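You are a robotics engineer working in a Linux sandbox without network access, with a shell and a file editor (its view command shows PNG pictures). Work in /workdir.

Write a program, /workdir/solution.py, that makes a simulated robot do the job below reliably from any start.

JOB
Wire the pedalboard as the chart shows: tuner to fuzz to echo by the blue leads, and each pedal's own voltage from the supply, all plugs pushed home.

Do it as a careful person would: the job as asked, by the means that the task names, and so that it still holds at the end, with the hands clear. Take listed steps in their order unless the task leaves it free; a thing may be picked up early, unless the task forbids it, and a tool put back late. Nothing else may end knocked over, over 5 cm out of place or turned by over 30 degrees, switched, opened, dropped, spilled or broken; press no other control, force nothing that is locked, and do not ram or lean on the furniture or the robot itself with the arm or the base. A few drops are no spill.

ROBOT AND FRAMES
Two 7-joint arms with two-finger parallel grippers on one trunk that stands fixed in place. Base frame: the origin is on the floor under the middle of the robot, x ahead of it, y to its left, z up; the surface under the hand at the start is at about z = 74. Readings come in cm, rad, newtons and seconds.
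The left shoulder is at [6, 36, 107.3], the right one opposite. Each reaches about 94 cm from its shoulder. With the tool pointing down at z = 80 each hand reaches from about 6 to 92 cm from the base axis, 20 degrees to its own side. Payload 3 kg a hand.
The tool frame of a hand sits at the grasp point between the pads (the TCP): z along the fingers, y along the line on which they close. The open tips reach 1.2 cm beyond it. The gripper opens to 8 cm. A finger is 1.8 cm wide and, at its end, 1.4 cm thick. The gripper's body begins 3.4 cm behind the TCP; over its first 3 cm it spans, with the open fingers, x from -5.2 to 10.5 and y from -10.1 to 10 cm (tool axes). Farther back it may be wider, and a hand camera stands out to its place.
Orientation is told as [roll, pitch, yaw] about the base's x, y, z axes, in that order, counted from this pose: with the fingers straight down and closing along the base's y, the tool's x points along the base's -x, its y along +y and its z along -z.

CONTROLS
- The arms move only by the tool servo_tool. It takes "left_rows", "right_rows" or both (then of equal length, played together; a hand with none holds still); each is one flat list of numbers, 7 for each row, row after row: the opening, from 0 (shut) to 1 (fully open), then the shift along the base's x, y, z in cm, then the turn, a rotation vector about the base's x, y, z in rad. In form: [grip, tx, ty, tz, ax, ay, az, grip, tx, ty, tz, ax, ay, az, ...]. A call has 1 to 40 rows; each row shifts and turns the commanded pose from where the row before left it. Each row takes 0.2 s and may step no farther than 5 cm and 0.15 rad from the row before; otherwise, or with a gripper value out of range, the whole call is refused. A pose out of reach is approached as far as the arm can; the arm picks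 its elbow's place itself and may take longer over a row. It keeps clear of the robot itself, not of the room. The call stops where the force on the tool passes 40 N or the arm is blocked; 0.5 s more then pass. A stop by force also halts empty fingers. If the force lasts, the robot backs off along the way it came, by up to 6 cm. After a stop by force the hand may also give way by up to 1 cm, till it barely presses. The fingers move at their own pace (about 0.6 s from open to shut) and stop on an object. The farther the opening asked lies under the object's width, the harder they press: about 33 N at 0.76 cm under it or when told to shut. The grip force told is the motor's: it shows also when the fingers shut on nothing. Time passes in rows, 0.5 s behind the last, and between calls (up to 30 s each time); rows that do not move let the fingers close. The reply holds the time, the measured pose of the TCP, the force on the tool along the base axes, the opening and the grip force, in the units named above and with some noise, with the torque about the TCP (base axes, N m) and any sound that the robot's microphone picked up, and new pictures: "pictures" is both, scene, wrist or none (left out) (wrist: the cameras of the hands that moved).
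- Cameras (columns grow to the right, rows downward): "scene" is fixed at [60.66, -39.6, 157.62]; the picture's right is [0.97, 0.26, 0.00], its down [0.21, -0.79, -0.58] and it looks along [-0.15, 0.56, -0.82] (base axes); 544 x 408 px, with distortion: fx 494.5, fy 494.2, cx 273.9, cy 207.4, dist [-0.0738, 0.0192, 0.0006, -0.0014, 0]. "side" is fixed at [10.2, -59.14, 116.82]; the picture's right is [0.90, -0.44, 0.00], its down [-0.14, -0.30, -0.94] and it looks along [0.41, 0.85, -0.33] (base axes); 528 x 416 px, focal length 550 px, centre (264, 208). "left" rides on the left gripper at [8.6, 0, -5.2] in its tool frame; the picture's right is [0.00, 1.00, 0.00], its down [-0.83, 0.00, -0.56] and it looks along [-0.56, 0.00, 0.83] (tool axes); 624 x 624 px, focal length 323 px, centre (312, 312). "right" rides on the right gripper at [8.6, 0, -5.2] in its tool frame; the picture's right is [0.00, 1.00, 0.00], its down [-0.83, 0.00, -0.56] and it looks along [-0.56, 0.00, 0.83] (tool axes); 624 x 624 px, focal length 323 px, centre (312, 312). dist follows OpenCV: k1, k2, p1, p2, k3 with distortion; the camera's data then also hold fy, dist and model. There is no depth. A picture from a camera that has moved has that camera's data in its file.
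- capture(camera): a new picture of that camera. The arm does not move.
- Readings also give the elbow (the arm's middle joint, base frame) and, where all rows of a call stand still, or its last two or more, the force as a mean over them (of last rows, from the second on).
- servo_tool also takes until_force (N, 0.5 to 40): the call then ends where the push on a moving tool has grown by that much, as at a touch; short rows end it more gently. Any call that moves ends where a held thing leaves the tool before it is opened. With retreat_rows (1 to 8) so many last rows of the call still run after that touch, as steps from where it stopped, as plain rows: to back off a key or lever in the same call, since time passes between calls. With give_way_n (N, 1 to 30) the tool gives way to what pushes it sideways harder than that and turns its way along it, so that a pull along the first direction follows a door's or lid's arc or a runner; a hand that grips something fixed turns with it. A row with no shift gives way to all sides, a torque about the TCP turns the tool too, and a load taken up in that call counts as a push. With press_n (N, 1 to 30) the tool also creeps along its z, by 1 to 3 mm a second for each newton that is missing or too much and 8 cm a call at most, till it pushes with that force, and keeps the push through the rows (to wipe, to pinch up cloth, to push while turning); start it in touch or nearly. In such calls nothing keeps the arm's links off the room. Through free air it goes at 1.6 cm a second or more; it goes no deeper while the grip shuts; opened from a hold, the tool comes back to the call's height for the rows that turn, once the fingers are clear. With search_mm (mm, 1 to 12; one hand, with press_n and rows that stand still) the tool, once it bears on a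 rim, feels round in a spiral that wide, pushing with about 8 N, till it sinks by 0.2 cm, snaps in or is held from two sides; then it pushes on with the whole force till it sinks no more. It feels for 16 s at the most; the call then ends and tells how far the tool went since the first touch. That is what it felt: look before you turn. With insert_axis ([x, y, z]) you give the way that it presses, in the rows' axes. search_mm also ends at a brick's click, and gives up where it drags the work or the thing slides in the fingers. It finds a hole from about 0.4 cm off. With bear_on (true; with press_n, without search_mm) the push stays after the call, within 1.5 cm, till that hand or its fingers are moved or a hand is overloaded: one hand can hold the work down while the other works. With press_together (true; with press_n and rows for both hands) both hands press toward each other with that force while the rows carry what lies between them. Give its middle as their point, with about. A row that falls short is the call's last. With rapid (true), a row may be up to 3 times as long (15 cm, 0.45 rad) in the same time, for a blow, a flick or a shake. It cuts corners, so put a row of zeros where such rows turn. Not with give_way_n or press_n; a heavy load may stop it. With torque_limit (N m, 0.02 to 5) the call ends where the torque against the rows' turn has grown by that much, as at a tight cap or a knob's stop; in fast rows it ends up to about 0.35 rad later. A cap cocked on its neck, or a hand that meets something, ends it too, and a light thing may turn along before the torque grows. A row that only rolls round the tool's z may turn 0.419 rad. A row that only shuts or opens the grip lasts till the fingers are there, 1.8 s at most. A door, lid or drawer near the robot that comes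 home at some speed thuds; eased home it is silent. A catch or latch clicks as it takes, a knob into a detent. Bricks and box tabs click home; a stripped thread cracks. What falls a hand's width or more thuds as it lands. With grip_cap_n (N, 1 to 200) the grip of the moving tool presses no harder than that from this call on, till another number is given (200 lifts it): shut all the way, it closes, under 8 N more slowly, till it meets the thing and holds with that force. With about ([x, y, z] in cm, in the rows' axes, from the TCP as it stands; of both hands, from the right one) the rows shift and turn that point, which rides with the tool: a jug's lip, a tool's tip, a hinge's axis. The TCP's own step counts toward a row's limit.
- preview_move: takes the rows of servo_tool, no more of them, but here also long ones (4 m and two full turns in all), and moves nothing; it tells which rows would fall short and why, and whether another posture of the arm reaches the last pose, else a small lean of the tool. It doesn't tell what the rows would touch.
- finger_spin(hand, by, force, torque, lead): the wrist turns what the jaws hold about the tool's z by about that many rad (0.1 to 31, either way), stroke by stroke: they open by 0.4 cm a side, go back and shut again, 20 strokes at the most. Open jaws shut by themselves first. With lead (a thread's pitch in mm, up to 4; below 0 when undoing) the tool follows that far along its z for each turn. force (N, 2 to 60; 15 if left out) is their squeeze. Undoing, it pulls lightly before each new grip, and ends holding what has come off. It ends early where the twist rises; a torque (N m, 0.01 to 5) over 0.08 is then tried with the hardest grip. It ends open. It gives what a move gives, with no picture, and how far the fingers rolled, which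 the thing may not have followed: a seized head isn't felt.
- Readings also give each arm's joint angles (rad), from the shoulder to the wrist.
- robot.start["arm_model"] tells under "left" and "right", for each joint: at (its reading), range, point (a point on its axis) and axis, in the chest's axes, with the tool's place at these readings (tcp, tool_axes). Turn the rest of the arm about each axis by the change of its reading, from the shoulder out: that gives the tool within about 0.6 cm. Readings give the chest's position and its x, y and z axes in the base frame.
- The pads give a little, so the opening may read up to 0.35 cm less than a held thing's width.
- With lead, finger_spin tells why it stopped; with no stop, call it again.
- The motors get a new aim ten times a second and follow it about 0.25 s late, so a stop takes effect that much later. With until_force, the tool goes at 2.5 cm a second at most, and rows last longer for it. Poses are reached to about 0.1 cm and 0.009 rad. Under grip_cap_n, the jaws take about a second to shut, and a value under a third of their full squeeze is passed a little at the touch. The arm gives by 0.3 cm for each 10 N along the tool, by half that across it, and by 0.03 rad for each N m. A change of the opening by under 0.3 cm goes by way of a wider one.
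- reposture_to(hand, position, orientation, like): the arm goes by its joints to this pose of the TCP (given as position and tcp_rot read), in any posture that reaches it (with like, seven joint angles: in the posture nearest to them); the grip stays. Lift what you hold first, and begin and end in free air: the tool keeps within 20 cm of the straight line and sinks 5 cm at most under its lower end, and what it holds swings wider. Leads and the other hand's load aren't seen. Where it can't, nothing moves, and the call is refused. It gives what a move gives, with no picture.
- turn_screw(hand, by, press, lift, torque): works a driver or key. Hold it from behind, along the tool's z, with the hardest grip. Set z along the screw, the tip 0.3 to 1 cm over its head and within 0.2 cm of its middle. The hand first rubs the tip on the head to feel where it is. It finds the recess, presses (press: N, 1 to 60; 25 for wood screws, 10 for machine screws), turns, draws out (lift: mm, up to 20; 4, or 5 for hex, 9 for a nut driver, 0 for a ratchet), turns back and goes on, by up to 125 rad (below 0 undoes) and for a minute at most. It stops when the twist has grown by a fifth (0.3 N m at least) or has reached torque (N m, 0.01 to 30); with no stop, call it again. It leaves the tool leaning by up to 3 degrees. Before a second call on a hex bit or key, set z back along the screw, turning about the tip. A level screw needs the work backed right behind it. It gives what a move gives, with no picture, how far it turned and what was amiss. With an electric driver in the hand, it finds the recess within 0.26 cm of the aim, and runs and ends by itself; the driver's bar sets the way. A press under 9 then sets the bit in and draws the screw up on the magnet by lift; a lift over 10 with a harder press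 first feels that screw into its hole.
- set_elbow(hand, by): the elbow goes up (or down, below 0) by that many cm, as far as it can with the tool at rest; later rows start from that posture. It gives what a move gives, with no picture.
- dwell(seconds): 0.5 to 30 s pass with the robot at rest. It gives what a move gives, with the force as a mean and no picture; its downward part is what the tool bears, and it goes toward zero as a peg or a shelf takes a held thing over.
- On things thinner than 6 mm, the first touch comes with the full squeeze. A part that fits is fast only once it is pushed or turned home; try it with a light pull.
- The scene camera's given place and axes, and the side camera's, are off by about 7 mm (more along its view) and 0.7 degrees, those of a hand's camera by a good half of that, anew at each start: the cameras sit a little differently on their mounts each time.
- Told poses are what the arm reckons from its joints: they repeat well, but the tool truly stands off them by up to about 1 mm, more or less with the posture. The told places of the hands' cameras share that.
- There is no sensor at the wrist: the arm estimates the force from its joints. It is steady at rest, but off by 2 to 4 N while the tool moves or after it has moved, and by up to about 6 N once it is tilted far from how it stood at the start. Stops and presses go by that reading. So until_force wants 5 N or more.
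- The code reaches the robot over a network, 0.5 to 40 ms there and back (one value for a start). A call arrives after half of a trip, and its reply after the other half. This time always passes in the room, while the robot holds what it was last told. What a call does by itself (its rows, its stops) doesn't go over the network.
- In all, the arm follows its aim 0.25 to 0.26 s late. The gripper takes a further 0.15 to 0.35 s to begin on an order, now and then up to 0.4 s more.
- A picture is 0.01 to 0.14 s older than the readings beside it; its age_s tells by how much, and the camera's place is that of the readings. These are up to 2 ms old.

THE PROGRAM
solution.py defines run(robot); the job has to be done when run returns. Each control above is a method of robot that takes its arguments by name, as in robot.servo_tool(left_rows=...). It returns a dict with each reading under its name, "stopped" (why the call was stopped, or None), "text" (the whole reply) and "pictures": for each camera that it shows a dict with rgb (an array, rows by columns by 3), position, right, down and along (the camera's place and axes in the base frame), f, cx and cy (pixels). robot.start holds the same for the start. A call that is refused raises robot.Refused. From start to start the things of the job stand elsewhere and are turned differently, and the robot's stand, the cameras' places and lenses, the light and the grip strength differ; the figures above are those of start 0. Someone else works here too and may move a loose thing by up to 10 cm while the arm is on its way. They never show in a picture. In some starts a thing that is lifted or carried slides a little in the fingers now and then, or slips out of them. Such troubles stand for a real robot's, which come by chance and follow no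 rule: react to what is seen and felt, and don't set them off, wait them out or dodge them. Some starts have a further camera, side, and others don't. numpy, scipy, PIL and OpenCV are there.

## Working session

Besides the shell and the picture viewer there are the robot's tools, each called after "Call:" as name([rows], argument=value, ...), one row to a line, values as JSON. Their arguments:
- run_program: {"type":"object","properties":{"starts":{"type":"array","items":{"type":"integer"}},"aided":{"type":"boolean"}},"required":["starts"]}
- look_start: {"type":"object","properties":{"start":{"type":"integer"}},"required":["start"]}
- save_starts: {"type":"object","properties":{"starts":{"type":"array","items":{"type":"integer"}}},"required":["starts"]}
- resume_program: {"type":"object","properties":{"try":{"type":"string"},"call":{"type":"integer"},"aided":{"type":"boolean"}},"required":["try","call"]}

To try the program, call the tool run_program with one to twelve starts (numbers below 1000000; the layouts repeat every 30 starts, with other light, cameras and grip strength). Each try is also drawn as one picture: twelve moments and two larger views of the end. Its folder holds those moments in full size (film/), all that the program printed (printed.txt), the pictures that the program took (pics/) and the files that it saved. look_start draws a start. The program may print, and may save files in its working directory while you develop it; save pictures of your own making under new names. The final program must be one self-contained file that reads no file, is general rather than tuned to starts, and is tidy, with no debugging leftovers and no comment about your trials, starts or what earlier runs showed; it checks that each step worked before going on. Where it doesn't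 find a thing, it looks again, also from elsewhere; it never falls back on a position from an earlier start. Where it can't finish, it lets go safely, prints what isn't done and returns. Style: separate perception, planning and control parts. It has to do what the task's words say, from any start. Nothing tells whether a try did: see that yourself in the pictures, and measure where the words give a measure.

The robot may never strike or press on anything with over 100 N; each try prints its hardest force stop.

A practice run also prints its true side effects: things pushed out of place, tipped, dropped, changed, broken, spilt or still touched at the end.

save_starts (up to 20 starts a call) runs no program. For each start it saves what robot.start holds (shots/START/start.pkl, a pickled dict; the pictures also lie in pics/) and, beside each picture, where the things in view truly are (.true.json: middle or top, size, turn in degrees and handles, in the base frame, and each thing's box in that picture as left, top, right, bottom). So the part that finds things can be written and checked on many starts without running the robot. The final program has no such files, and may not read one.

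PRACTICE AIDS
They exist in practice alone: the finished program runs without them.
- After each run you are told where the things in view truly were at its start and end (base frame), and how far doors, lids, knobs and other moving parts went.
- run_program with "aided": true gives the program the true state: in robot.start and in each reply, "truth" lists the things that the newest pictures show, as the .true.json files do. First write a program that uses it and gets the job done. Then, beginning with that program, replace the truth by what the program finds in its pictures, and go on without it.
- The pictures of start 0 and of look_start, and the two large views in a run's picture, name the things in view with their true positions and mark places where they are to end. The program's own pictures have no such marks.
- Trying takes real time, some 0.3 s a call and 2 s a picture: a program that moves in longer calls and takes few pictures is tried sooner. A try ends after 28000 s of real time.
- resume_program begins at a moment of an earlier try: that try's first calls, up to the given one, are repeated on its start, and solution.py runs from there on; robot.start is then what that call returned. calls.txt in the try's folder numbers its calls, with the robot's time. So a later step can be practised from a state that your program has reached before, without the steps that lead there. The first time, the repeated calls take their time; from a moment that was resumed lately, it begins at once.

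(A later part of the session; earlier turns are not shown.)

Call:
run_program(starts=[107,99,111,90,104,119,109,100,101,102,103,118], aided=true)

```text
start 107: the program ran to its end; ended at 490 s after 219 calls; force stops 0; side effects: none; picture: runs/036_start107/film.png
truly, at the start (base frame, cm): blue patch lead middle [56.8, 20.1, 74.5]; patch plug middle [49.7, 29.2, 74.7], turned 27.0 degrees; patch plug middle [53.5, 31.1, 74.7], turned 28.0 degrees; blue patch lead middle [64.3, 2.1, 74.5]; patch plug middle [62.7, -9.3, 74.7], turned 162.0 degrees; patch plug middle [58.7, -8.0, 74.7], turned 160.0 degrees; black power lead middle [63.4, 15.3, 74.3]; power plug middle [60.6, 24.7, 74.6], turned 0.0 degrees; power plug middle [62.5, 25.8, 74.5], turned 15.0 degrees; black power lead middle [52.0, 5.3, 74.3]; power plug middle [53.5, -5.0, 74.5], turned 177.0 degrees; power plug middle [49.3, -4.8, 74.5], turned 177.0 degrees; small valve middle [63.4, -18.4, 78.2], turned -30.0 degrees; fuse middle [57.5, -18.4, 76.0], turned -90.0 degrees; door lever middle [33.9, 55.1, 102.1], turned to -0.0 degrees (shut 0.0, open 40.0); pilot bulb middle [57.5, -23.6, 76.5], turned -90.0 degrees
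truly, at the end (base frame, cm): blue patch lead middle [54.4, 25.0, 76.0]; patch plug middle [65.5, 27.8, 77.8], turned -90.0 degrees; patch plug middle [65.6, 22.6, 77.8], turned -89.0 degrees; blue patch lead middle [55.1, 7.7, 76.0]; patch plug middle [65.6, 15.4, 77.8], turned -89.0 degrees; patch plug middle [65.7, 0.2, 77.8], turned -90.0 degrees; black power lead middle [55.4, 12.5, 76.1]; power plug middle [65.1, 5.8, 77.8], turned 90.0 degrees; power plug middle [65.0, 19.0, 77.8], turned 91.0 degrees; black power lead middle [55.4, 3.3, 76.0]; power plug middle [65.1, 9.8, 77.8], turned -90.0 degrees; power plug middle [65.2, -3.4, 77.8], turned -89.0 degrees; door lever middle [33.9, 55.1, 102.1], turned to -0.0 degrees (shut 0.0, open 40.0); door middle [5.0, 55.1, 99.9], turned to 0.0 degrees (shut 0.0, open 100.0)
truly, parts that move: door lever turns from 0 (shut) to 40 (open) degrees: -0 at the start, -0 to -0 on the way, -0 at the end; door turns from 0 (shut) to 100 (open) degrees: 0 at the start, 0 to 0 on the way, 0 at the end
17 Dragging a blue lead into the open left
43 blue>fuzz in left
95 blue>tuner out left
127 blue>echo in left
185 blue>fuzz out left
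208   hold [-1.88 -0.02  0.31  0.04  0.56]
223 black cord to LAY left
273 black>supply 9 V left
328 black>fuzz 9 V left
361 Dragging a black lead into the open left
388 black>supply 18 V left
443 black>echo 18 V left
482   seats [ 0.01 -0.01 -0.07 -0.02  0.09  0.12  0.04  0.12]
490 The pedalboard is wired.
real 1241 cpu 40 {'servo_tool': 1031, 'capture': 76, 'reposture_to': 35, 'dwell': 52} 8

start 99: the program ran to its end; ended at 551 s after 250 calls; force stops 0; side effects: none; picture: runs/036_start99/film.png
truly, at the start (base frame, cm): blue patch lead middle [36.5, 18.7, 74.3]; patch plug middle [39.0, 30.0, 74.7], turned -21.0 degrees; patch plug middle [42.5, 28.4, 74.7], turned -22.0 degrees; blue patch lead middle [51.0, 8.9, 74.5]; patch plug middle [52.7, -2.6, 74.7], turned 178.0 degrees; patch plug middle [48.6, -2.4, 74.7], turned 177.0 degrees; black power lead middle [47.3, 12.0, 74.3]; power plug middle [47.7, 22.0, 74.5], turned -13.0 degrees; power plug middle [51.4, 21.9, 74.5], turned -16.0 degrees; black power lead middle [41.8, 6.5, 74.4]; power plug middle [44.8, -3.3, 74.5], turned -173.0 degrees; power plug middle [41.1, -4.1, 74.5], turned -175.0 degrees; rectifier valve middle [59.2, -18.4, 79.4], turned -65.0 degrees; power valve middle [65.0, -18.4, 78.7], turned -50.0 degrees; power valve middle [65.0, -23.6, 78.7], turned -145.0 degrees; small valve middle [59.2, -23.6, 78.2], turned -125.0 degrees
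truly, at the end (base frame, cm): blue patch lead middle [45.3, 19.3, 76.0]; patch plug middle [55.8, 23.9, 77.8], turned -80.0 degrees; patch plug middle [56.7, 18.7, 77.8], turned -80.0 degrees; blue patch lead middle [48.8, 2.2, 76.0]; patch plug middle [57.9, 11.6, 77.8], turned -80.0 degrees; patch plug middle [60.4, -3.3, 77.8], turned -81.0 degrees; black power lead middle [49.7, -1.9, 76.1]; power plug middle [58.2, 6.0, 77.8], turned -80.0 degrees; power plug middle [60.4, -7.0, 77.8], turned -80.0 degrees; black power lead middle [48.5, 6.9, 76.0]; power plug middle [56.6, 15.1, 77.9], turned -79.0 degrees; power plug middle [58.9, 2.1, 77.9], turned -80.0 degrees; door lever middle [23.9, 55.1, 102.1], turned to -0.0 degrees (shut 0.0, open 40.0); amplifier chassis middle [57.0, -45.0, 79.9], turned -90.0 degrees; pilot bulb middle [47.5, -23.6, 76.5], turned -90.0 degrees; small valve middle [53.4, -23.6, 78.2], turned -70.0 degrees
truly, parts that move: door lever turns from 0 (shut) to 40 (open) degrees: -0 at the start, -0 to -0 on the way, -0 at the end
18 blue>echo in left
70 blue>fuzz out left
103 black>supply 9 V left
116 Trouble: something is in the way of the fingers
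130 black>supply 9 V left
144 Trouble: something is in the way of the fingers
158 black>supply 18 V left
216 black>echo 18 V left
250 blue>fuzz in left
309 blue>tuner out left
346 black cord to LAY left
398 black>LAY left
453 black>supply 9 V left
509 black>fuzz 9 V left
544   seats [-0.34 -0.32 -0.39 -0.3  -0.19 -0.19 -0.11 -0.14]
551 The pedalboard is wired.
real 1403 cpu 51 {'servo_tool': 1168, 'capture': 99, 'dwell': 63, 'reposture_to': 14} 8

start 111: the program ran to its end; ended at 428 s after 199 calls; force stops 0; side effects: none; picture: runs/036_start111/film.png
truly, at the start (base frame, cm): blue patch lead middle [39.8, 25.4, 74.3]; patch plug middle [39.3, 36.9, 74.7], turned -8.0 degrees; patch plug middle [43.5, 36.3, 74.7], turned -8.0 degrees; blue patch lead middle [48.9, 4.0, 74.3]; patch plug middle [51.4, -7.3, 74.7], turned -178.0 degrees; patch plug middle [47.2, -7.5, 74.7], turned -178.0 degrees; black power lead middle [39.8, 23.0, 74.7]; power plug middle [46.2, 29.6, 74.6], turned 148.0 degrees; power plug middle [48.6, 28.9, 74.6], turned 118.0 degrees; black power lead middle [39.8, 2.3, 74.3]; power plug middle [43.6, -6.3, 74.5], turned -176.0 degrees; power plug middle [39.5, -9.1, 74.5], turned -174.0 degrees; door lever middle [23.9, 55.1, 102.1], turned to -0.0 degrees (shut 0.0, open 40.0); small valve middle [53.4, -18.4, 78.2], turned -30.0 degrees; rectifier valve middle [59.2, -18.4, 79.4], turned -65.0 degrees; fuse middle [47.5, -18.4, 76.0], turned -90.0 degrees
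truly, at the end (base frame, cm): blue patch lead middle [45.4, 31.4, 76.0]; patch plug middle [56.7, 33.4, 77.8], turned -94.0 degrees; patch plug middle [56.3, 28.2, 77.8], turned -94.0 degrees; blue patch lead middle [44.7, 14.1, 76.0]; patch plug middle [55.8, 21.0, 77.8], turned -94.0 degrees; patch plug middle [54.8, 5.9, 77.8], turned -94.0 degrees; black power lead middle [45.4, 18.4, 76.4]; power plug middle [54.5, 11.5, 77.9], turned 87.0 degrees; power plug middle [55.4, 24.6, 77.9], turned 87.0 degrees; black power lead middle [44.7, 9.8, 76.1]; power plug middle [54.8, 15.5, 77.8], turned -94.0 degrees; power plug middle [53.9, 2.3, 77.8], turned -94.0 degrees; amplifier chassis middle [57.0, -45.0, 79.9], turned -90.0 degrees; pilot bulb middle [47.5, -23.6, 76.5], turned -90.0 degrees; small valve middle [53.4, -23.6, 78.2], turned -70.0 degrees; pedalboard middle [62.3, 17.4, 77.9], turned -94.0 degrees
truly, parts that move: door lever turns from 0 (shut) to 40 (open) degrees: -0 at the start, -0 to -0 on the way, -0 at the end
19 blue>echo in left
68 blue>fuzz out left
96 black>supply 18 V left
157 black>echo 18 V left
188 black cord to LAY left
235 blue>fuzz in left
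293 blue>tuner out left
312   hold [-1.65  0.02  0.91  0.14  0.55]
327 black>supply 9 V left
382 black>fuzz 9 V left
420   seats [ 0.01 -0.04 -0.02 -0.03  0.06 -0.   -0.03  0.05]
428 The pedalboard is wired.
real 1128 cpu 32 {'servo_tool': 955, 'capture': 68, 'reposture_to': 13, 'dwell': 52} 8

start 90: the program ran to its end; ended at 741 s after 365 calls; force stops 0; side effects: none; picture: runs/036_start90/film.png
truly, at the start (base frame, cm): blue patch lead middle [43.2, 17.2, 74.3]; patch plug middle [39.0, 28.0, 74.7], turned 10.0 degrees; patch plug middle [43.2, 28.7, 74.7], turned 11.0 degrees; blue patch lead middle [48.1, 3.1, 74.4]; patch plug middle [50.8, -8.1, 74.7], turned -176.0 degrees; patch plug middle [46.7, -8.4, 74.7], turned -176.0 degrees; black power lead middle [51.3, 13.9, 74.3]; power plug middle [47.4, 23.6, 74.5], turned 10.0 degrees; power plug middle [51.6, 24.3, 74.5], turned 10.0 degrees; black power lead middle [37.8, 9.6, 74.3]; power plug middle [44.4, 1.5, 74.5], turned -152.0 degrees; power plug middle [40.7, -0.4, 74.5], turned -152.0 degrees; door lever middle [23.9, 55.1, 102.1], turned to -0.0 degrees (shut 0.0, open 40.0); small valve middle [53.4, -18.4, 78.2], turned -30.0 degrees; fuse middle [47.5, -18.4, 76.0], turned -90.0 degrees; rectifier valve middle [59.2, -18.4, 79.4], turned -65.0 degrees
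truly, at the end (base frame, cm): blue patch lead middle [46.7, 11.2, 75.9]; patch plug middle [58.4, 17.0, 77.8], turned -99.0 degrees; patch plug middle [56.1, 2.0, 77.8], turned -99.0 degrees; blue patch lead middle [48.8, 28.2, 75.9]; patch plug middle [60.2, 29.3, 77.8], turned -99.0 degrees; patch plug middle [59.4, 24.2, 77.8], turned -99.0 degrees; black power lead middle [39.7, 17.3, 74.7]; power plug middle [49.3, 13.3, 74.7], turned -120.0 degrees; power plug middle [48.9, 15.0, 74.7], turned -93.0 degrees; black power lead middle [46.4, 6.6, 76.0]; power plug middle [56.9, 11.6, 77.8], turned -98.0 degrees; power plug middle [54.9, -1.4, 77.9], turned -100.0 degrees; small valve middle [53.4, -18.4, 78.2], turned -30.0 degrees; fuse middle [47.5, -18.4, 76.0], turned -90.0 degrees; rectifier valve middle [59.2, -18.4, 79.4], turned -65.0 degrees; pedalboard middle [64.5, 12.9, 77.9], turned -99.0 degrees
truly, parts that move: door lever turns from 0 (shut) to 40 (open) degrees: -0 at the start, -0 to -0 on the way, -0 at the end
19 blue cord to LAY left
65 blue>echo in left
118 blue>fuzz out left
153 black>supply 9 V left
210 black>fuzz 9 V left
245 Raking a black lead away from the board left
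273 blue>fuzz in left
320   hold [-1.57 -0.04  0.77  0.24  0.51]
335 blue>tuner out left
370 black>supply 18 V left
380 Trouble: something is in the way of the fingers
394 Dragging a black lead into the open left
417 black>LAY left
420 Trouble: there is no room for the fingers
433 black>supply 18 V left
438 Trouble: there is no room for the fingers
450 Unplugging fuzz 9 V to make way for another lead.
468 Laying the lead in supply 9 V again left
521 black>supply 18 V left
578 black>echo 18 V left
612 Dragging a black lead into the open left
640 black>supply 9 V left
646 Trouble: the plug is not where it was seen
659 black>supply 9 V left
708   rock -0.3 False
710   rock 0.3 False
710   push False 1.08 -0.61
714   hold [-0.34 -0.06  0.6  -0.15  0.3 ]
714 Trouble: supply 9 V is not where it was
741 black cord to LAY left
real 1689 cpu 63 {'servo_tool': 1406, 'capture': 130, 'reposture_to': 29, 'dwell': 57} 6

start 104: the program ran to its end; ended at 430 s after 194 calls; force stops 0; side effects: none; picture: runs/036_start104/film.png
truly, at the start (base frame, cm): blue patch lead middle [51.8, 15.6, 74.3]; patch plug middle [49.0, 26.8, 74.7], turned 3.0 degrees; patch plug middle [53.2, 27.1, 74.7], turned 3.0 degrees; blue patch lead middle [69.0, 15.7, 74.3]; patch plug middle [65.7, 4.7, 74.7], turned 153.0 degrees; patch plug middle [62.0, 6.6, 74.7], turned 153.0 degrees; black power lead middle [63.6, 24.4, 74.3]; power plug middle [61.0, 34.5, 74.5], turned 3.0 degrees; power plug middle [65.2, 34.7, 74.5], turned 3.0 degrees; black power lead middle [63.5, 4.6, 74.5]; power plug middle [62.5, -5.6, 74.5], turned 165.0 degrees; power plug middle [58.4, -4.5, 74.5], turned 165.0 degrees; door lever middle [33.9, 60.1, 102.1], turned to -0.0 degrees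 (shut 0.0, open 40.0); fuse middle [57.5, -13.4, 76.0], turned -90.0 degrees; pilot bulb middle [57.5, -18.6, 76.5], turned -90.0 degrees; small valve middle [63.4, -13.4, 78.2], turned -30.0 degrees
truly, at the end (base frame, cm): blue patch lead middle [60.0, 33.8, 76.0]; patch plug middle [71.1, 36.7, 77.8], turned -90.0 degrees; patch plug middle [71.2, 31.5, 77.8], turned -90.0 degrees; blue patch lead middle [60.6, 16.6, 76.0]; patch plug middle [71.2, 24.3, 77.8], turned -90.0 degrees; patch plug middle [71.2, 9.1, 77.8], turned -90.0 degrees; black power lead middle [60.9, 12.3, 76.0]; power plug middle [70.6, 18.7, 77.8], turned -90.0 degrees; power plug middle [70.6, 5.5, 77.8], turned -90.0 degrees; black power lead middle [60.9, 20.9, 75.9]; power plug middle [70.5, 27.9, 77.8], turned -89.0 degrees; power plug middle [70.6, 14.7, 77.8], turned -90.0 degrees; door lever middle [33.9, 60.1, 102.1], turned to -0.0 degrees (shut 0.0, open 40.0); door middle [5.0, 60.1, 99.9], turned to 0.0 degrees (shut 0.0, open 100.0)
truly, parts that move: door lever turns from 0 (shut) to 40 (open) degrees: -0 at the start, -0 to -0 on the way, -0 at the end; door turns from 0 (shut) to 100 (open) degrees: 0 at the start, 0 to 0 on the way, 0 at the end
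20 black>LAY left
67 blue>echo in left
120 blue>fuzz out left
148 black>supply 18 V left
206 black>echo 18 V left
237 black>supply 9 V left
290 black>fuzz 9 V left
323 blue>fuzz in left
382 blue>tuner out left
421   seats [-0.   -0.01  0.03  0.    0.09  0.09  0.04  0.1 ]
430 The pedalboard is wired.
real 1134 cpu 36 {'servo_tool': 950, 'capture': 70, 'reposture_to': 17, 'dwell': 50} 8

start 119: the program ran to its end; ended at 647 s after 282 calls; force stops 0; side effects: none; picture: runs/036_start119/film.png
truly, at the start (base frame, cm): blue patch lead middle [59.4, 18.5, 74.5]; patch plug middle [55.1, 29.3, 74.7], turned 12.0 degrees; patch plug middle [59.0, 29.9, 74.7], turned 12.0 degrees; blue patch lead middle [64.1, 12.2, 74.4]; patch plug middle [66.7, 0.9, 74.7], turned -178.0 degrees; patch plug middle [62.5, 0.8, 74.7], turned -179.0 degrees; black power lead middle [64.7, 27.1, 74.3]; power plug middle [63.0, 37.4, 74.5], turned -2.0 degrees; power plug middle [67.2, 37.2, 74.5], turned -2.0 degrees; black power lead middle [57.6, 4.3, 74.3]; power plug middle [57.9, -6.1, 74.5], turned 171.0 degrees; power plug middle [53.8, -5.4, 74.5], turned 171.0 degrees; door lever middle [38.9, 60.1, 102.1], turned to -0.0 degrees (shut 0.0, open 40.0); rectifier valve middle [74.2, -13.4, 79.4], turned -65.0 degrees; small valve middle [68.4, -13.4, 78.2], turned -30.0 degrees; small valve middle [68.4, -18.6, 78.2], turned -70.0 degrees
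truly, at the end (base frame, cm): blue patch lead middle [59.1, 31.7, 76.0]; patch plug middle [69.7, 36.3, 77.8], turned -82.0 degrees; patch plug middle [70.5, 31.1, 77.8], turned -81.0 degrees; blue patch lead middle [62.3, 14.8, 76.3]; patch plug middle [73.8, 9.0, 77.8], turned 98.0 degrees; patch plug middle [71.5, 24.0, 77.8], turned 99.0 degrees; black power lead middle [63.2, 10.6, 75.9]; power plug middle [71.8, 18.4, 77.8], turned -81.0 degrees; power plug middle [73.7, 5.3, 77.8], turned -82.0 degrees; black power lead middle [61.8, 19.2, 76.1]; power plug middle [70.4, 27.5, 77.8], turned -81.0 degrees; power plug middle [72.3, 14.4, 77.8], turned -81.0 degrees; door lever middle [38.9, 60.1, 102.1], turned to -0.0 degrees (shut 0.0, open 40.0); door middle [10.0, 60.1, 99.9], turned to 0.0 degrees (shut 0.0, open 100.0)
truly, parts that move: door lever turns from 0 (shut) to 40 (open) degrees: -0 at the start, -0 to -0 on the way, -0 at the end; door turns from 0 (shut) to 100 (open) degrees: 0 at the start, 0 to 0 on the way, 0 at the end
20 black cord to LAY left
37 Trouble: the fingers shut to 0.00 cm, not to 0.38 cm
40 blue>fuzz in left
90 blue>tuner out left
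126 Dragging a blue lead into the open left
154 Dragging a blue lead into the open left
182 black cord to LAY left
235 blue>echo in left
293 blue>fuzz out left
329 black>supply 9 V left
333 Trouble: there is no room for the fingers
339 black cord to LAY left
390 black>supply 18 V left
394 Trouble: there is no room for the fingers
401 black cord to LAY left
451 black>supply 18 V left
503 black>echo 18 V left
506 Trouble: there is no room for the fingers
512 black>echo 18 V left
543 black>supply 9 V left
600 black>fuzz 9 V left
640   seats [-0.16 -0.19 -0.16 -0.13  0.01 -0.   -0.01 -0.05]
647 The pedalboard is wired.
real 1575 cpu 65 {'servo_tool': 1322, 'capture': 94, 'dwell': 78, 'reposture_to': 5} 8

start 109: the program ran to its end; ended at 926 s after 396 calls; force stops 0; side effects: none; picture: runs/036_start109/film.png
truly, at the start (base frame, cm): blue patch lead middle [60.0, 14.0, 74.5]; patch plug middle [56.1, 25.1, 74.7], turned 8.0 degrees; patch plug middle [60.1, 25.4, 74.7], turned 10.0 degrees; blue patch lead middle [65.0, 5.4, 74.5]; patch plug middle [66.3, -6.3, 74.7], turned 178.0 degrees; patch plug middle [62.0, -5.6, 74.7], turned 176.0 degrees; black power lead middle [64.6, 23.7, 74.3]; power plug middle [62.9, 34.0, 74.5], turned -2.0 degrees; power plug middle [67.1, 33.8, 74.5], turned -2.0 degrees; black power lead middle [55.4, 14.5, 74.4]; power plug middle [57.3, 4.9, 74.6], turned 174.0 degrees; power plug middle [53.8, 3.7, 74.5], turned -176.0 degrees; door lever middle [38.9, 55.1, 102.1], turned to -0.0 degrees (shut 0.0, open 40.0); small valve middle [68.4, -18.4, 78.2], turned -30.0 degrees; rectifier valve middle [74.2, -18.4, 79.4], turned -65.0 degrees; fuse middle [62.5, -18.4, 76.0], turned -90.0 degrees
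truly, at the end (base frame, cm): blue patch lead middle [58.9, 22.4, 76.0]; patch plug middle [69.8, 25.7, 77.8], turned -86.0 degrees; patch plug middle [70.2, 20.5, 77.8], turned -86.0 degrees; blue patch lead middle [60.6, 5.1, 76.3]; patch plug middle [71.6, -1.8, 77.8], turned 94.0 degrees; patch plug middle [70.7, 13.3, 77.8], turned 94.0 degrees; black power lead middle [61.1, 0.7, 76.2]; power plug middle [70.3, 7.7, 77.9], turned -85.0 degrees; power plug middle [71.2, -5.5, 77.9], turned -87.0 degrees; black power lead middle [60.7, 9.2, 75.9]; power plug middle [69.8, 16.9, 77.8], turned -85.0 degrees; power plug middle [70.7, 3.7, 77.8], turned -86.0 degrees; door lever middle [38.9, 55.1, 102.1], turned to -0.0 degrees (shut 0.0, open 40.0); door middle [10.0, 55.1, 99.9], turned to 0.0 degrees (shut 0.0, open 100.0)
truly, parts that move: door lever turns from 0 (shut) to 40 (open) degrees: -0 at the start, -0 to -0 on the way, -0 at the end; door turns from 0 (shut) to 100 (open) degrees: 0 at the start, 0 to 0 on the way, 0 at the end
19 blue>tuner out left
55   hold [-2.21 -0.11  0.54 -0.01  0.49]
70 blue>fuzz in left
103 black>LAY left
158 black>supply 9 V left
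220 black>fuzz 9 V left
252 Unplugging fuzz 9 V to make way for another lead.
272 Laying the lead in supply 9 V again left
322 Dragging a blue lead into the open left
351 black>supply 18 V left
405 black>echo 18 V left
437 blue>echo in left
441 Trouble: there is no room for the fingers
447 Dragging a blue lead into the open left
472 blue>fuzz out left
478 Trouble: there is no room for the fingers
487 Dragging a blue lead into the open left
510 blue>fuzz out left
516 Trouble: there is no room for the fingers
525 Dragging a blue lead into the open left
547 Unplugging echo 18 V to make way for another lead.
566 Laying the lead in supply 18 V again left
616 Dragging a blue lead into the open left
641 blue>fuzz out left
689   hold [-1.34 -0.09  0.48 -0.02  0.56]
704 blue>echo in left
722   hold [-1.23 -0.07  0.64 -0.02  0.56]
737 black>supply 9 V left
790 black>fuzz 9 V left
821 black>supply 18 V left
870   rock -0.3 True
878 black>echo 18 V left
918   seats [ 0.04  0.02 -0.05  0.02  0.01  0.02 -0.01 -0.1 ]
926 The pedalboard is wired.
real 2076 cpu 87 {'servo_tool': 1784, 'capture': 106, 'dwell': 79, 'reposture_to': 9} 8

start 100: the program ran to its end; ended at 433 s after 201 calls; force stops 0; side effects: none; picture: runs/036_start100/film.png
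truly, at the start (base frame, cm): blue patch lead middle [42.7, 28.6, 74.5]; patch plug middle [43.6, 40.2, 74.7], turned -14.0 degrees; patch plug middle [47.5, 39.0, 74.7], turned -16.0 degrees; blue patch lead middle [55.6, 11.7, 74.5]; patch plug middle [56.5, 0.2, 74.7], turned 175.0 degrees; patch plug middle [52.4, 0.7, 74.7], turned 174.0 degrees; black power lead middle [57.0, 22.8, 74.3]; power plug middle [51.4, 31.7, 74.5], turned 21.0 degrees; power plug middle [55.4, 33.1, 74.5], turned 21.0 degrees; black power lead middle [43.7, 17.0, 74.3]; power plug middle [48.2, 7.7, 74.5], turned -166.0 degrees; power plug middle [44.1, 6.5, 74.5], turned -166.0 degrees; rectifier valve middle [64.2, -13.4, 79.4], turned -65.0 degrees; small valve middle [58.4, -13.4, 78.2], turned -30.0 degrees; door lever middle [28.9, 60.1, 102.1], turned to -0.0 degrees (shut 0.0, open 40.0); fuse middle [52.5, -13.4, 76.0], turned -90.0 degrees
truly, at the end (base frame, cm): blue patch lead middle [54.4, 32.6, 76.0]; patch plug middle [65.9, 33.4, 77.8], turned -99.0 degrees; patch plug middle [65.1, 28.3, 77.8], turned -99.0 degrees; blue patch lead middle [52.2, 15.3, 76.0]; patch plug middle [63.9, 21.2, 77.8], turned -99.0 degrees; patch plug middle [61.4, 6.2, 77.8], turned -100.0 degrees; black power lead middle [53.2, 19.6, 75.9]; power plug middle [63.8, 24.8, 77.8], turned -98.0 degrees; power plug middle [61.7, 11.8, 77.8], turned -100.0 degrees; black power lead middle [51.8, 11.0, 76.1]; power plug middle [62.4, 15.8, 77.8], turned -99.0 degrees; power plug middle [60.2, 2.7, 77.8], turned -99.0 degrees; door lever middle [28.9, 60.1, 102.1], turned to -0.0 degrees (shut 0.0, open 40.0); amplifier chassis middle [62.0, -40.0, 79.9], turned -90.0 degrees
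truly, parts that move: door lever turns from 0 (shut) to 40 (open) degrees: -0 at the start, -0 to -0 on the way, -0 at the end
18 blue>echo in left
52   hold [-2.12 -0.02  0.52 -0.01  0.57]
66 blue>fuzz out left
81   hold [-1.39 -0.01  0.46 -0.03  0.54]
95 black>supply 9 V left
157 black>fuzz 9 V left
188 blue>fuzz in left
248 blue>tuner out left
280 black cord to LAY left
333 black>supply 18 V left
388 black>echo 18 V left
426   seats [ 0.05  0.01 -0.02  0.05  0.12  0.17  0.11  0.12]
433 The pedalboard is wired.
real 1163 cpu 33 {'servo_tool': 982, 'capture': 71, 'dwell': 51, 'reposture_to': 20} 8

start 101: the program ran to its end; ended at 126 s after 61 calls; force stops 0; side effects: none; picture: runs/036_start101/film.png
truly, at the start (base frame, cm): blue patch lead middle [51.4, 22.2, 74.6]; patch plug middle [47.7, 33.1, 74.7], turned 9.0 degrees; patch plug middle [51.8, 33.8, 74.7], turned 8.0 degrees; blue patch lead middle [61.2, 4.5, 74.3]; patch plug middle [62.5, -7.0, 74.7], turned 176.0 degrees; patch plug middle [58.3, -6.7, 74.7], turned 176.0 degrees; black power lead middle [55.3, 14.8, 74.3]; power plug middle [58.5, 24.3, 74.6], turned -33.0 degrees; power plug middle [60.9, 23.7, 74.5], turned -22.0 degrees; black power lead middle [47.9, -0.4, 74.3]; power plug middle [51.7, -10.2, 74.5], turned -170.0 degrees; power plug middle [47.6, -10.9, 74.5], turned -170.0 degrees; fuse middle [57.5, -18.4, 76.0], turned -90.0 degrees; small valve middle [63.4, -18.4, 78.2], turned -30.0 degrees; rectifier valve middle [69.2, -18.4, 79.4], turned -65.0 degrees; pilot bulb middle [57.5, -23.6, 76.5], turned -90.0 degrees
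truly, at the end (base frame, cm): blue patch lead middle [52.3, 26.5, 75.3]; patch plug middle [55.9, 39.5, 74.7], turned -33.0 degrees; patch plug middle [66.1, 23.8, 77.8], turned -93.0 degrees; blue patch lead middle [61.2, 4.5, 74.3]; patch plug middle [62.5, -7.0, 74.7], turned 176.0 degrees; patch plug middle [58.3, -6.7, 74.7], turned 176.0 degrees; black power lead middle [47.2, 20.2, 74.5]; power plug middle [55.5, 13.8, 74.6], turned 75.0 degrees; power plug middle [58.7, 22.5, 74.6], turned 92.0 degrees; black power lead middle [47.9, -0.4, 74.3]; power plug middle [51.7, -10.2, 74.5], turned -170.0 degrees; power plug middle [47.6, -10.9, 74.5], turned -170.0 degrees; wiring chart middle [89.1, 1.7, 87.7], turned -92.0 degrees; pedalboard middle [72.3, 13.1, 77.9], turned -93.0 degrees; rectifier valve middle [69.2, -18.4, 79.4], turned -65.0 degrees; power valve middle [75.0, -18.4, 78.7], turned -50.0 degrees
18 blue>fuzz in left
67 The board has moved.
67 Trouble: the left camera does not find the sockets
72 Trouble: the left hand did not get there: out of reach
80 Trouble: the left hand did not get there: out of reach
87 Trouble: the left hand did not get there: out of reach
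95 Trouble: the left hand did not get there: out of reach
103 Trouble: the left hand did not get there: out of reach
111 Trouble: the left hand did not get there: out of reach
118 Trouble: the left hand did not get there: out of reach
126 Trouble: the left hand did not get there: out of reach
real 253 cpu 10 {'servo_tool': 169, 'capture': 18, 'dwell': 10, 'reposture_to': 37} 1

start 102: the program ran to its end; ended at 471 s after 223 calls; force stops 0; side effects: none; picture: runs/036_start102/film.png
truly, at the start (base frame, cm): blue patch lead middle [49.0, 27.1, 74.5]; patch plug middle [47.2, 38.4, 74.7], turned -2.0 degrees; patch plug middle [51.4, 38.5, 74.7], turned -2.0 degrees; blue patch lead middle [57.5, 15.5, 74.3]; patch plug middle [61.4, 4.7, 74.7], turned -171.0 degrees; patch plug middle [57.2, 4.0, 74.7], turned -171.0 degrees; black power lead middle [59.8, 34.7, 74.3]; power plug middle [55.9, 44.4, 74.5], turned 11.0 degrees; power plug middle [60.0, 45.2, 74.5], turned 11.0 degrees; black power lead middle [47.5, 19.4, 74.3]; power plug middle [51.5, 9.8, 74.5], turned -173.0 degrees; power plug middle [47.3, 8.9, 74.5], turned -169.0 degrees; rectifier valve middle [69.2, -8.4, 79.4], turned -65.0 degrees; door lever middle [33.9, 65.1, 102.1], turned to -0.0 degrees (shut 0.0, open 40.0); small valve middle [63.4, -8.4, 78.2], turned -30.0 degrees; power valve middle [75.0, -8.4, 78.7], turned -50.0 degrees
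truly, at the end (base frame, cm): blue patch lead middle [53.2, 30.6, 76.0]; patch plug middle [64.2, 34.0, 77.8], turned -87.0 degrees; patch plug middle [64.5, 28.8, 77.8], turned -87.0 degrees; blue patch lead middle [54.7, 13.4, 76.0]; patch plug middle [64.9, 21.6, 77.8], turned -87.0 degrees; patch plug middle [65.7, 6.4, 77.8], turned -87.0 degrees; black power lead middle [55.2, 9.0, 76.0]; power plug middle [64.5, 16.0, 77.8], turned -86.0 degrees; power plug middle [65.2, 2.8, 77.8], turned -88.0 degrees; black power lead middle [54.7, 17.9, 76.2]; power plug middle [64.0, 25.1, 77.9], turned -86.0 degrees; power plug middle [64.7, 12.0, 77.8], turned -87.0 degrees; door lever middle [33.9, 65.1, 102.1], turned to -0.0 degrees (shut 0.0, open 40.0)
truly, parts that move: door lever turns from 0 (shut) to 40 (open) degrees: -0 at the start, -0 to -0 on the way, -0 at the end; door turns from 0 (shut) to 100 (open) degrees: 0 at the start, 0 to 0 on the way, 0 at the end
21 blue>echo in left
74 blue>fuzz out left
89   hold [-1.27 -0.06  0.44  0.03  0.56]
108 black>supply 18 V left
168 black>echo 18 V left
203 blue>fuzz in left
260 blue>tuner out left
296 black cord to LAY left
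308 Trouble: the fingers shut to 0.00 cm, not to 0.38 cm
323 black cord to LAY left
373 black>supply 9 V left
427 black>fuzz 9 V left
464   seats [ 0.06  0.02 -0.09  0.03  0.08  0.13  0.09  0.05]
471 The pedalboard is wired.
real 1211 cpu 41 {'servo_tool': 1001, 'capture': 95, 'dwell': 52, 'reposture_to': 15} 8

start 103: the program ran to its end; ended at 516 s after 231 calls; force stops 0; side effects: none; picture: runs/036_start103/film.png
truly, at the start (base frame, cm): blue patch lead middle [37.3, 19.9, 74.3]; patch plug middle [38.0, 31.4, 74.7], turned -14.0 degrees; patch plug middle [42.1, 30.4, 74.7], turned -14.0 degrees; blue patch lead middle [48.1, 3.6, 74.5]; patch plug middle [52.6, -7.1, 74.7], turned -168.0 degrees; patch plug middle [48.0, -8.0, 74.7], turned -172.0 degrees; black power lead middle [53.2, 13.0, 74.3]; power plug middle [49.8, 22.9, 74.5], turned 7.0 degrees; power plug middle [54.0, 23.3, 74.5], turned 6.0 degrees; black power lead middle [45.5, 0.9, 74.3]; power plug middle [43.8, -9.4, 74.5], turned 159.0 degrees; power plug middle [39.9, -8.0, 74.5], turned 159.0 degrees; rectifier valve middle [59.2, -18.4, 79.4], turned -65.0 degrees; power valve middle [65.0, -18.4, 78.7], turned -50.0 degrees; small valve middle [53.4, -18.4, 78.2], turned -30.0 degrees; pedalboard middle [64.8, 11.8, 77.9], turned -95.0 degrees
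truly, at the end (base frame, cm): blue patch lead middle [48.2, 26.3, 76.0]; patch plug middle [59.6, 28.0, 77.8], turned -95.0 degrees; patch plug middle [59.1, 22.8, 77.8], turned -95.0 degrees; blue patch lead middle [47.1, 8.9, 76.0]; patch plug middle [58.4, 15.6, 77.8], turned -95.0 degrees; patch plug middle [57.0, 0.5, 77.8], turned -96.0 degrees; black power lead middle [47.8, 13.1, 76.1]; power plug middle [58.1, 19.3, 77.8], turned -95.0 degrees; power plug middle [56.9, 6.1, 77.8], turned -95.0 degrees; black power lead middle [47.1, 4.8, 76.0]; power plug middle [57.3, 10.1, 77.8], turned -95.0 degrees; power plug middle [56.1, -3.0, 77.8], turned -95.0 degrees; door lever middle [23.9, 55.1, 102.1], turned to -0.0 degrees (shut 0.0, open 40.0); amplifier chassis middle [57.0, -45.0, 79.9], turned -90.0 degrees; pilot bulb middle [47.5, -23.6, 76.5], turned -90.0 degrees; small valve middle [53.4, -23.6, 78.2], turned -70.0 degrees
truly, parts that move: door lever turns from 0 (shut) to 40 (open) degrees: -0 at the start, -0 to -0 on the way, -0 at the end
19 blue>echo in left
52   hold [-1.64 -0.01  0.44 -0.01  0.56]
67 blue>fuzz out left
84   hold [-1.43  0.01  0.48 -0.01  0.53]
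98 black>supply 18 V left
107 Trouble: there is no room for the fingers
113 blue>fuzz in left
175 blue>tuner out left
208 black>supply 18 V left
265 black>echo 18 V left
295 black cord to LAY left
346 Dragging a black lead into the open left
366 black cord to LAY left
418 black>supply 9 V left
473 black>fuzz 9 V left
509   seats [ 0.01  0.03 -0.04  0.05  0.09  0.02  0.02  0.08]
516 The pedalboard is wired.
real 1370 cpu 38 {'servo_tool': 1155, 'capture': 79, 'dwell': 64, 'reposture_to': 23} 8

start 118: the program ran to its end; ended at 554 s after 247 calls; force stops 0; side effects: none; picture: runs/036_start118/film.png
truly, at the start (base frame, cm): blue patch lead middle [47.5, 23.0, 74.3]; patch plug middle [49.9, 34.3, 74.7], turned -23.0 degrees; patch plug middle [53.8, 32.6, 74.7], turned -23.0 degrees; blue patch lead middle [64.8, 1.8, 74.3]; patch plug middle [62.2, -9.4, 74.7], turned 156.0 degrees; patch plug middle [58.4, -7.7, 74.7], turned 156.0 degrees; black power lead middle [62.2, 24.2, 74.3]; power plug middle [59.1, 34.2, 74.5], turned 6.0 degrees; power plug middle [63.2, 34.6, 74.5], turned 6.0 degrees; black power lead middle [52.3, 6.6, 74.3]; power plug middle [54.1, -3.7, 74.5], turned 178.0 degrees; power plug middle [49.9, -3.6, 74.5], turned 178.0 degrees; door lever middle [33.9, 55.1, 102.1], turned to -0.0 degrees (shut 0.0, open 40.0); small valve middle [63.4, -18.4, 78.2], turned -30.0 degrees; rectifier valve middle [69.2, -18.4, 79.4], turned -65.0 degrees; fuse middle [57.5, -18.4, 76.0], turned -90.0 degrees
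truly, at the end (base frame, cm): blue patch lead middle [55.5, 27.4, 76.0]; patch plug middle [66.5, 30.7, 77.8], turned -88.0 degrees; patch plug middle [66.7, 25.5, 77.8], turned -88.0 degrees; blue patch lead middle [56.7, 10.1, 76.0]; patch plug middle [67.0, 18.3, 77.8], turned -87.0 degrees; patch plug middle [67.6, 3.1, 77.8], turned -88.0 degrees; black power lead middle [57.1, 13.8, 76.1]; power plug middle [66.2, 21.8, 77.8], turned -87.0 degrees; power plug middle [66.8, 8.6, 77.8], turned -87.0 degrees; black power lead middle [57.2, 6.1, 76.0]; power plug middle [66.6, 12.6, 77.8], turned -87.0 degrees; power plug middle [67.1, -0.5, 77.8], turned -88.0 degrees; door lever middle [33.9, 55.1, 102.1], turned to -0.0 degrees (shut 0.0, open 40.0); door middle [5.0, 55.1, 99.9], turned to 0.0 degrees (shut 0.0, open 100.0)
truly, parts that move: door lever turns from 0 (shut) to 40 (open) degrees: -0 at the start, -0 to -0 on the way, -0 at the end; door turns from 0 (shut) to 100 (open) degrees: 0 at the start, 0 to 0 on the way, 0 at the end
18 black cord to LAY left
64 blue>echo in left
116 blue>fuzz out left
150 black>supply 18 V left
208 black>echo 18 V left
244 blue>LAY left
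299 black>supply 9 V left
358 black>fuzz 9 V left
360 Trouble: there is no room for the fingers
366 Laying the lead in supply 9 V again left
417 black>fuzz 9 V left
448 blue>fuzz in left
491   hold [-1.95 -0.08  0.84  0.12  0.59]
506 blue>tuner out left
546   seats [ 0.02 -0.01 -0.08 -0.02 -0.   -0.01 -0.02 -0.06]
554 The pedalboard is wired.
real 1465 cpu 45 {'servo_tool': 1234, 'capture': 90, 'dwell': 73, 'reposture_to': 11} 8
```

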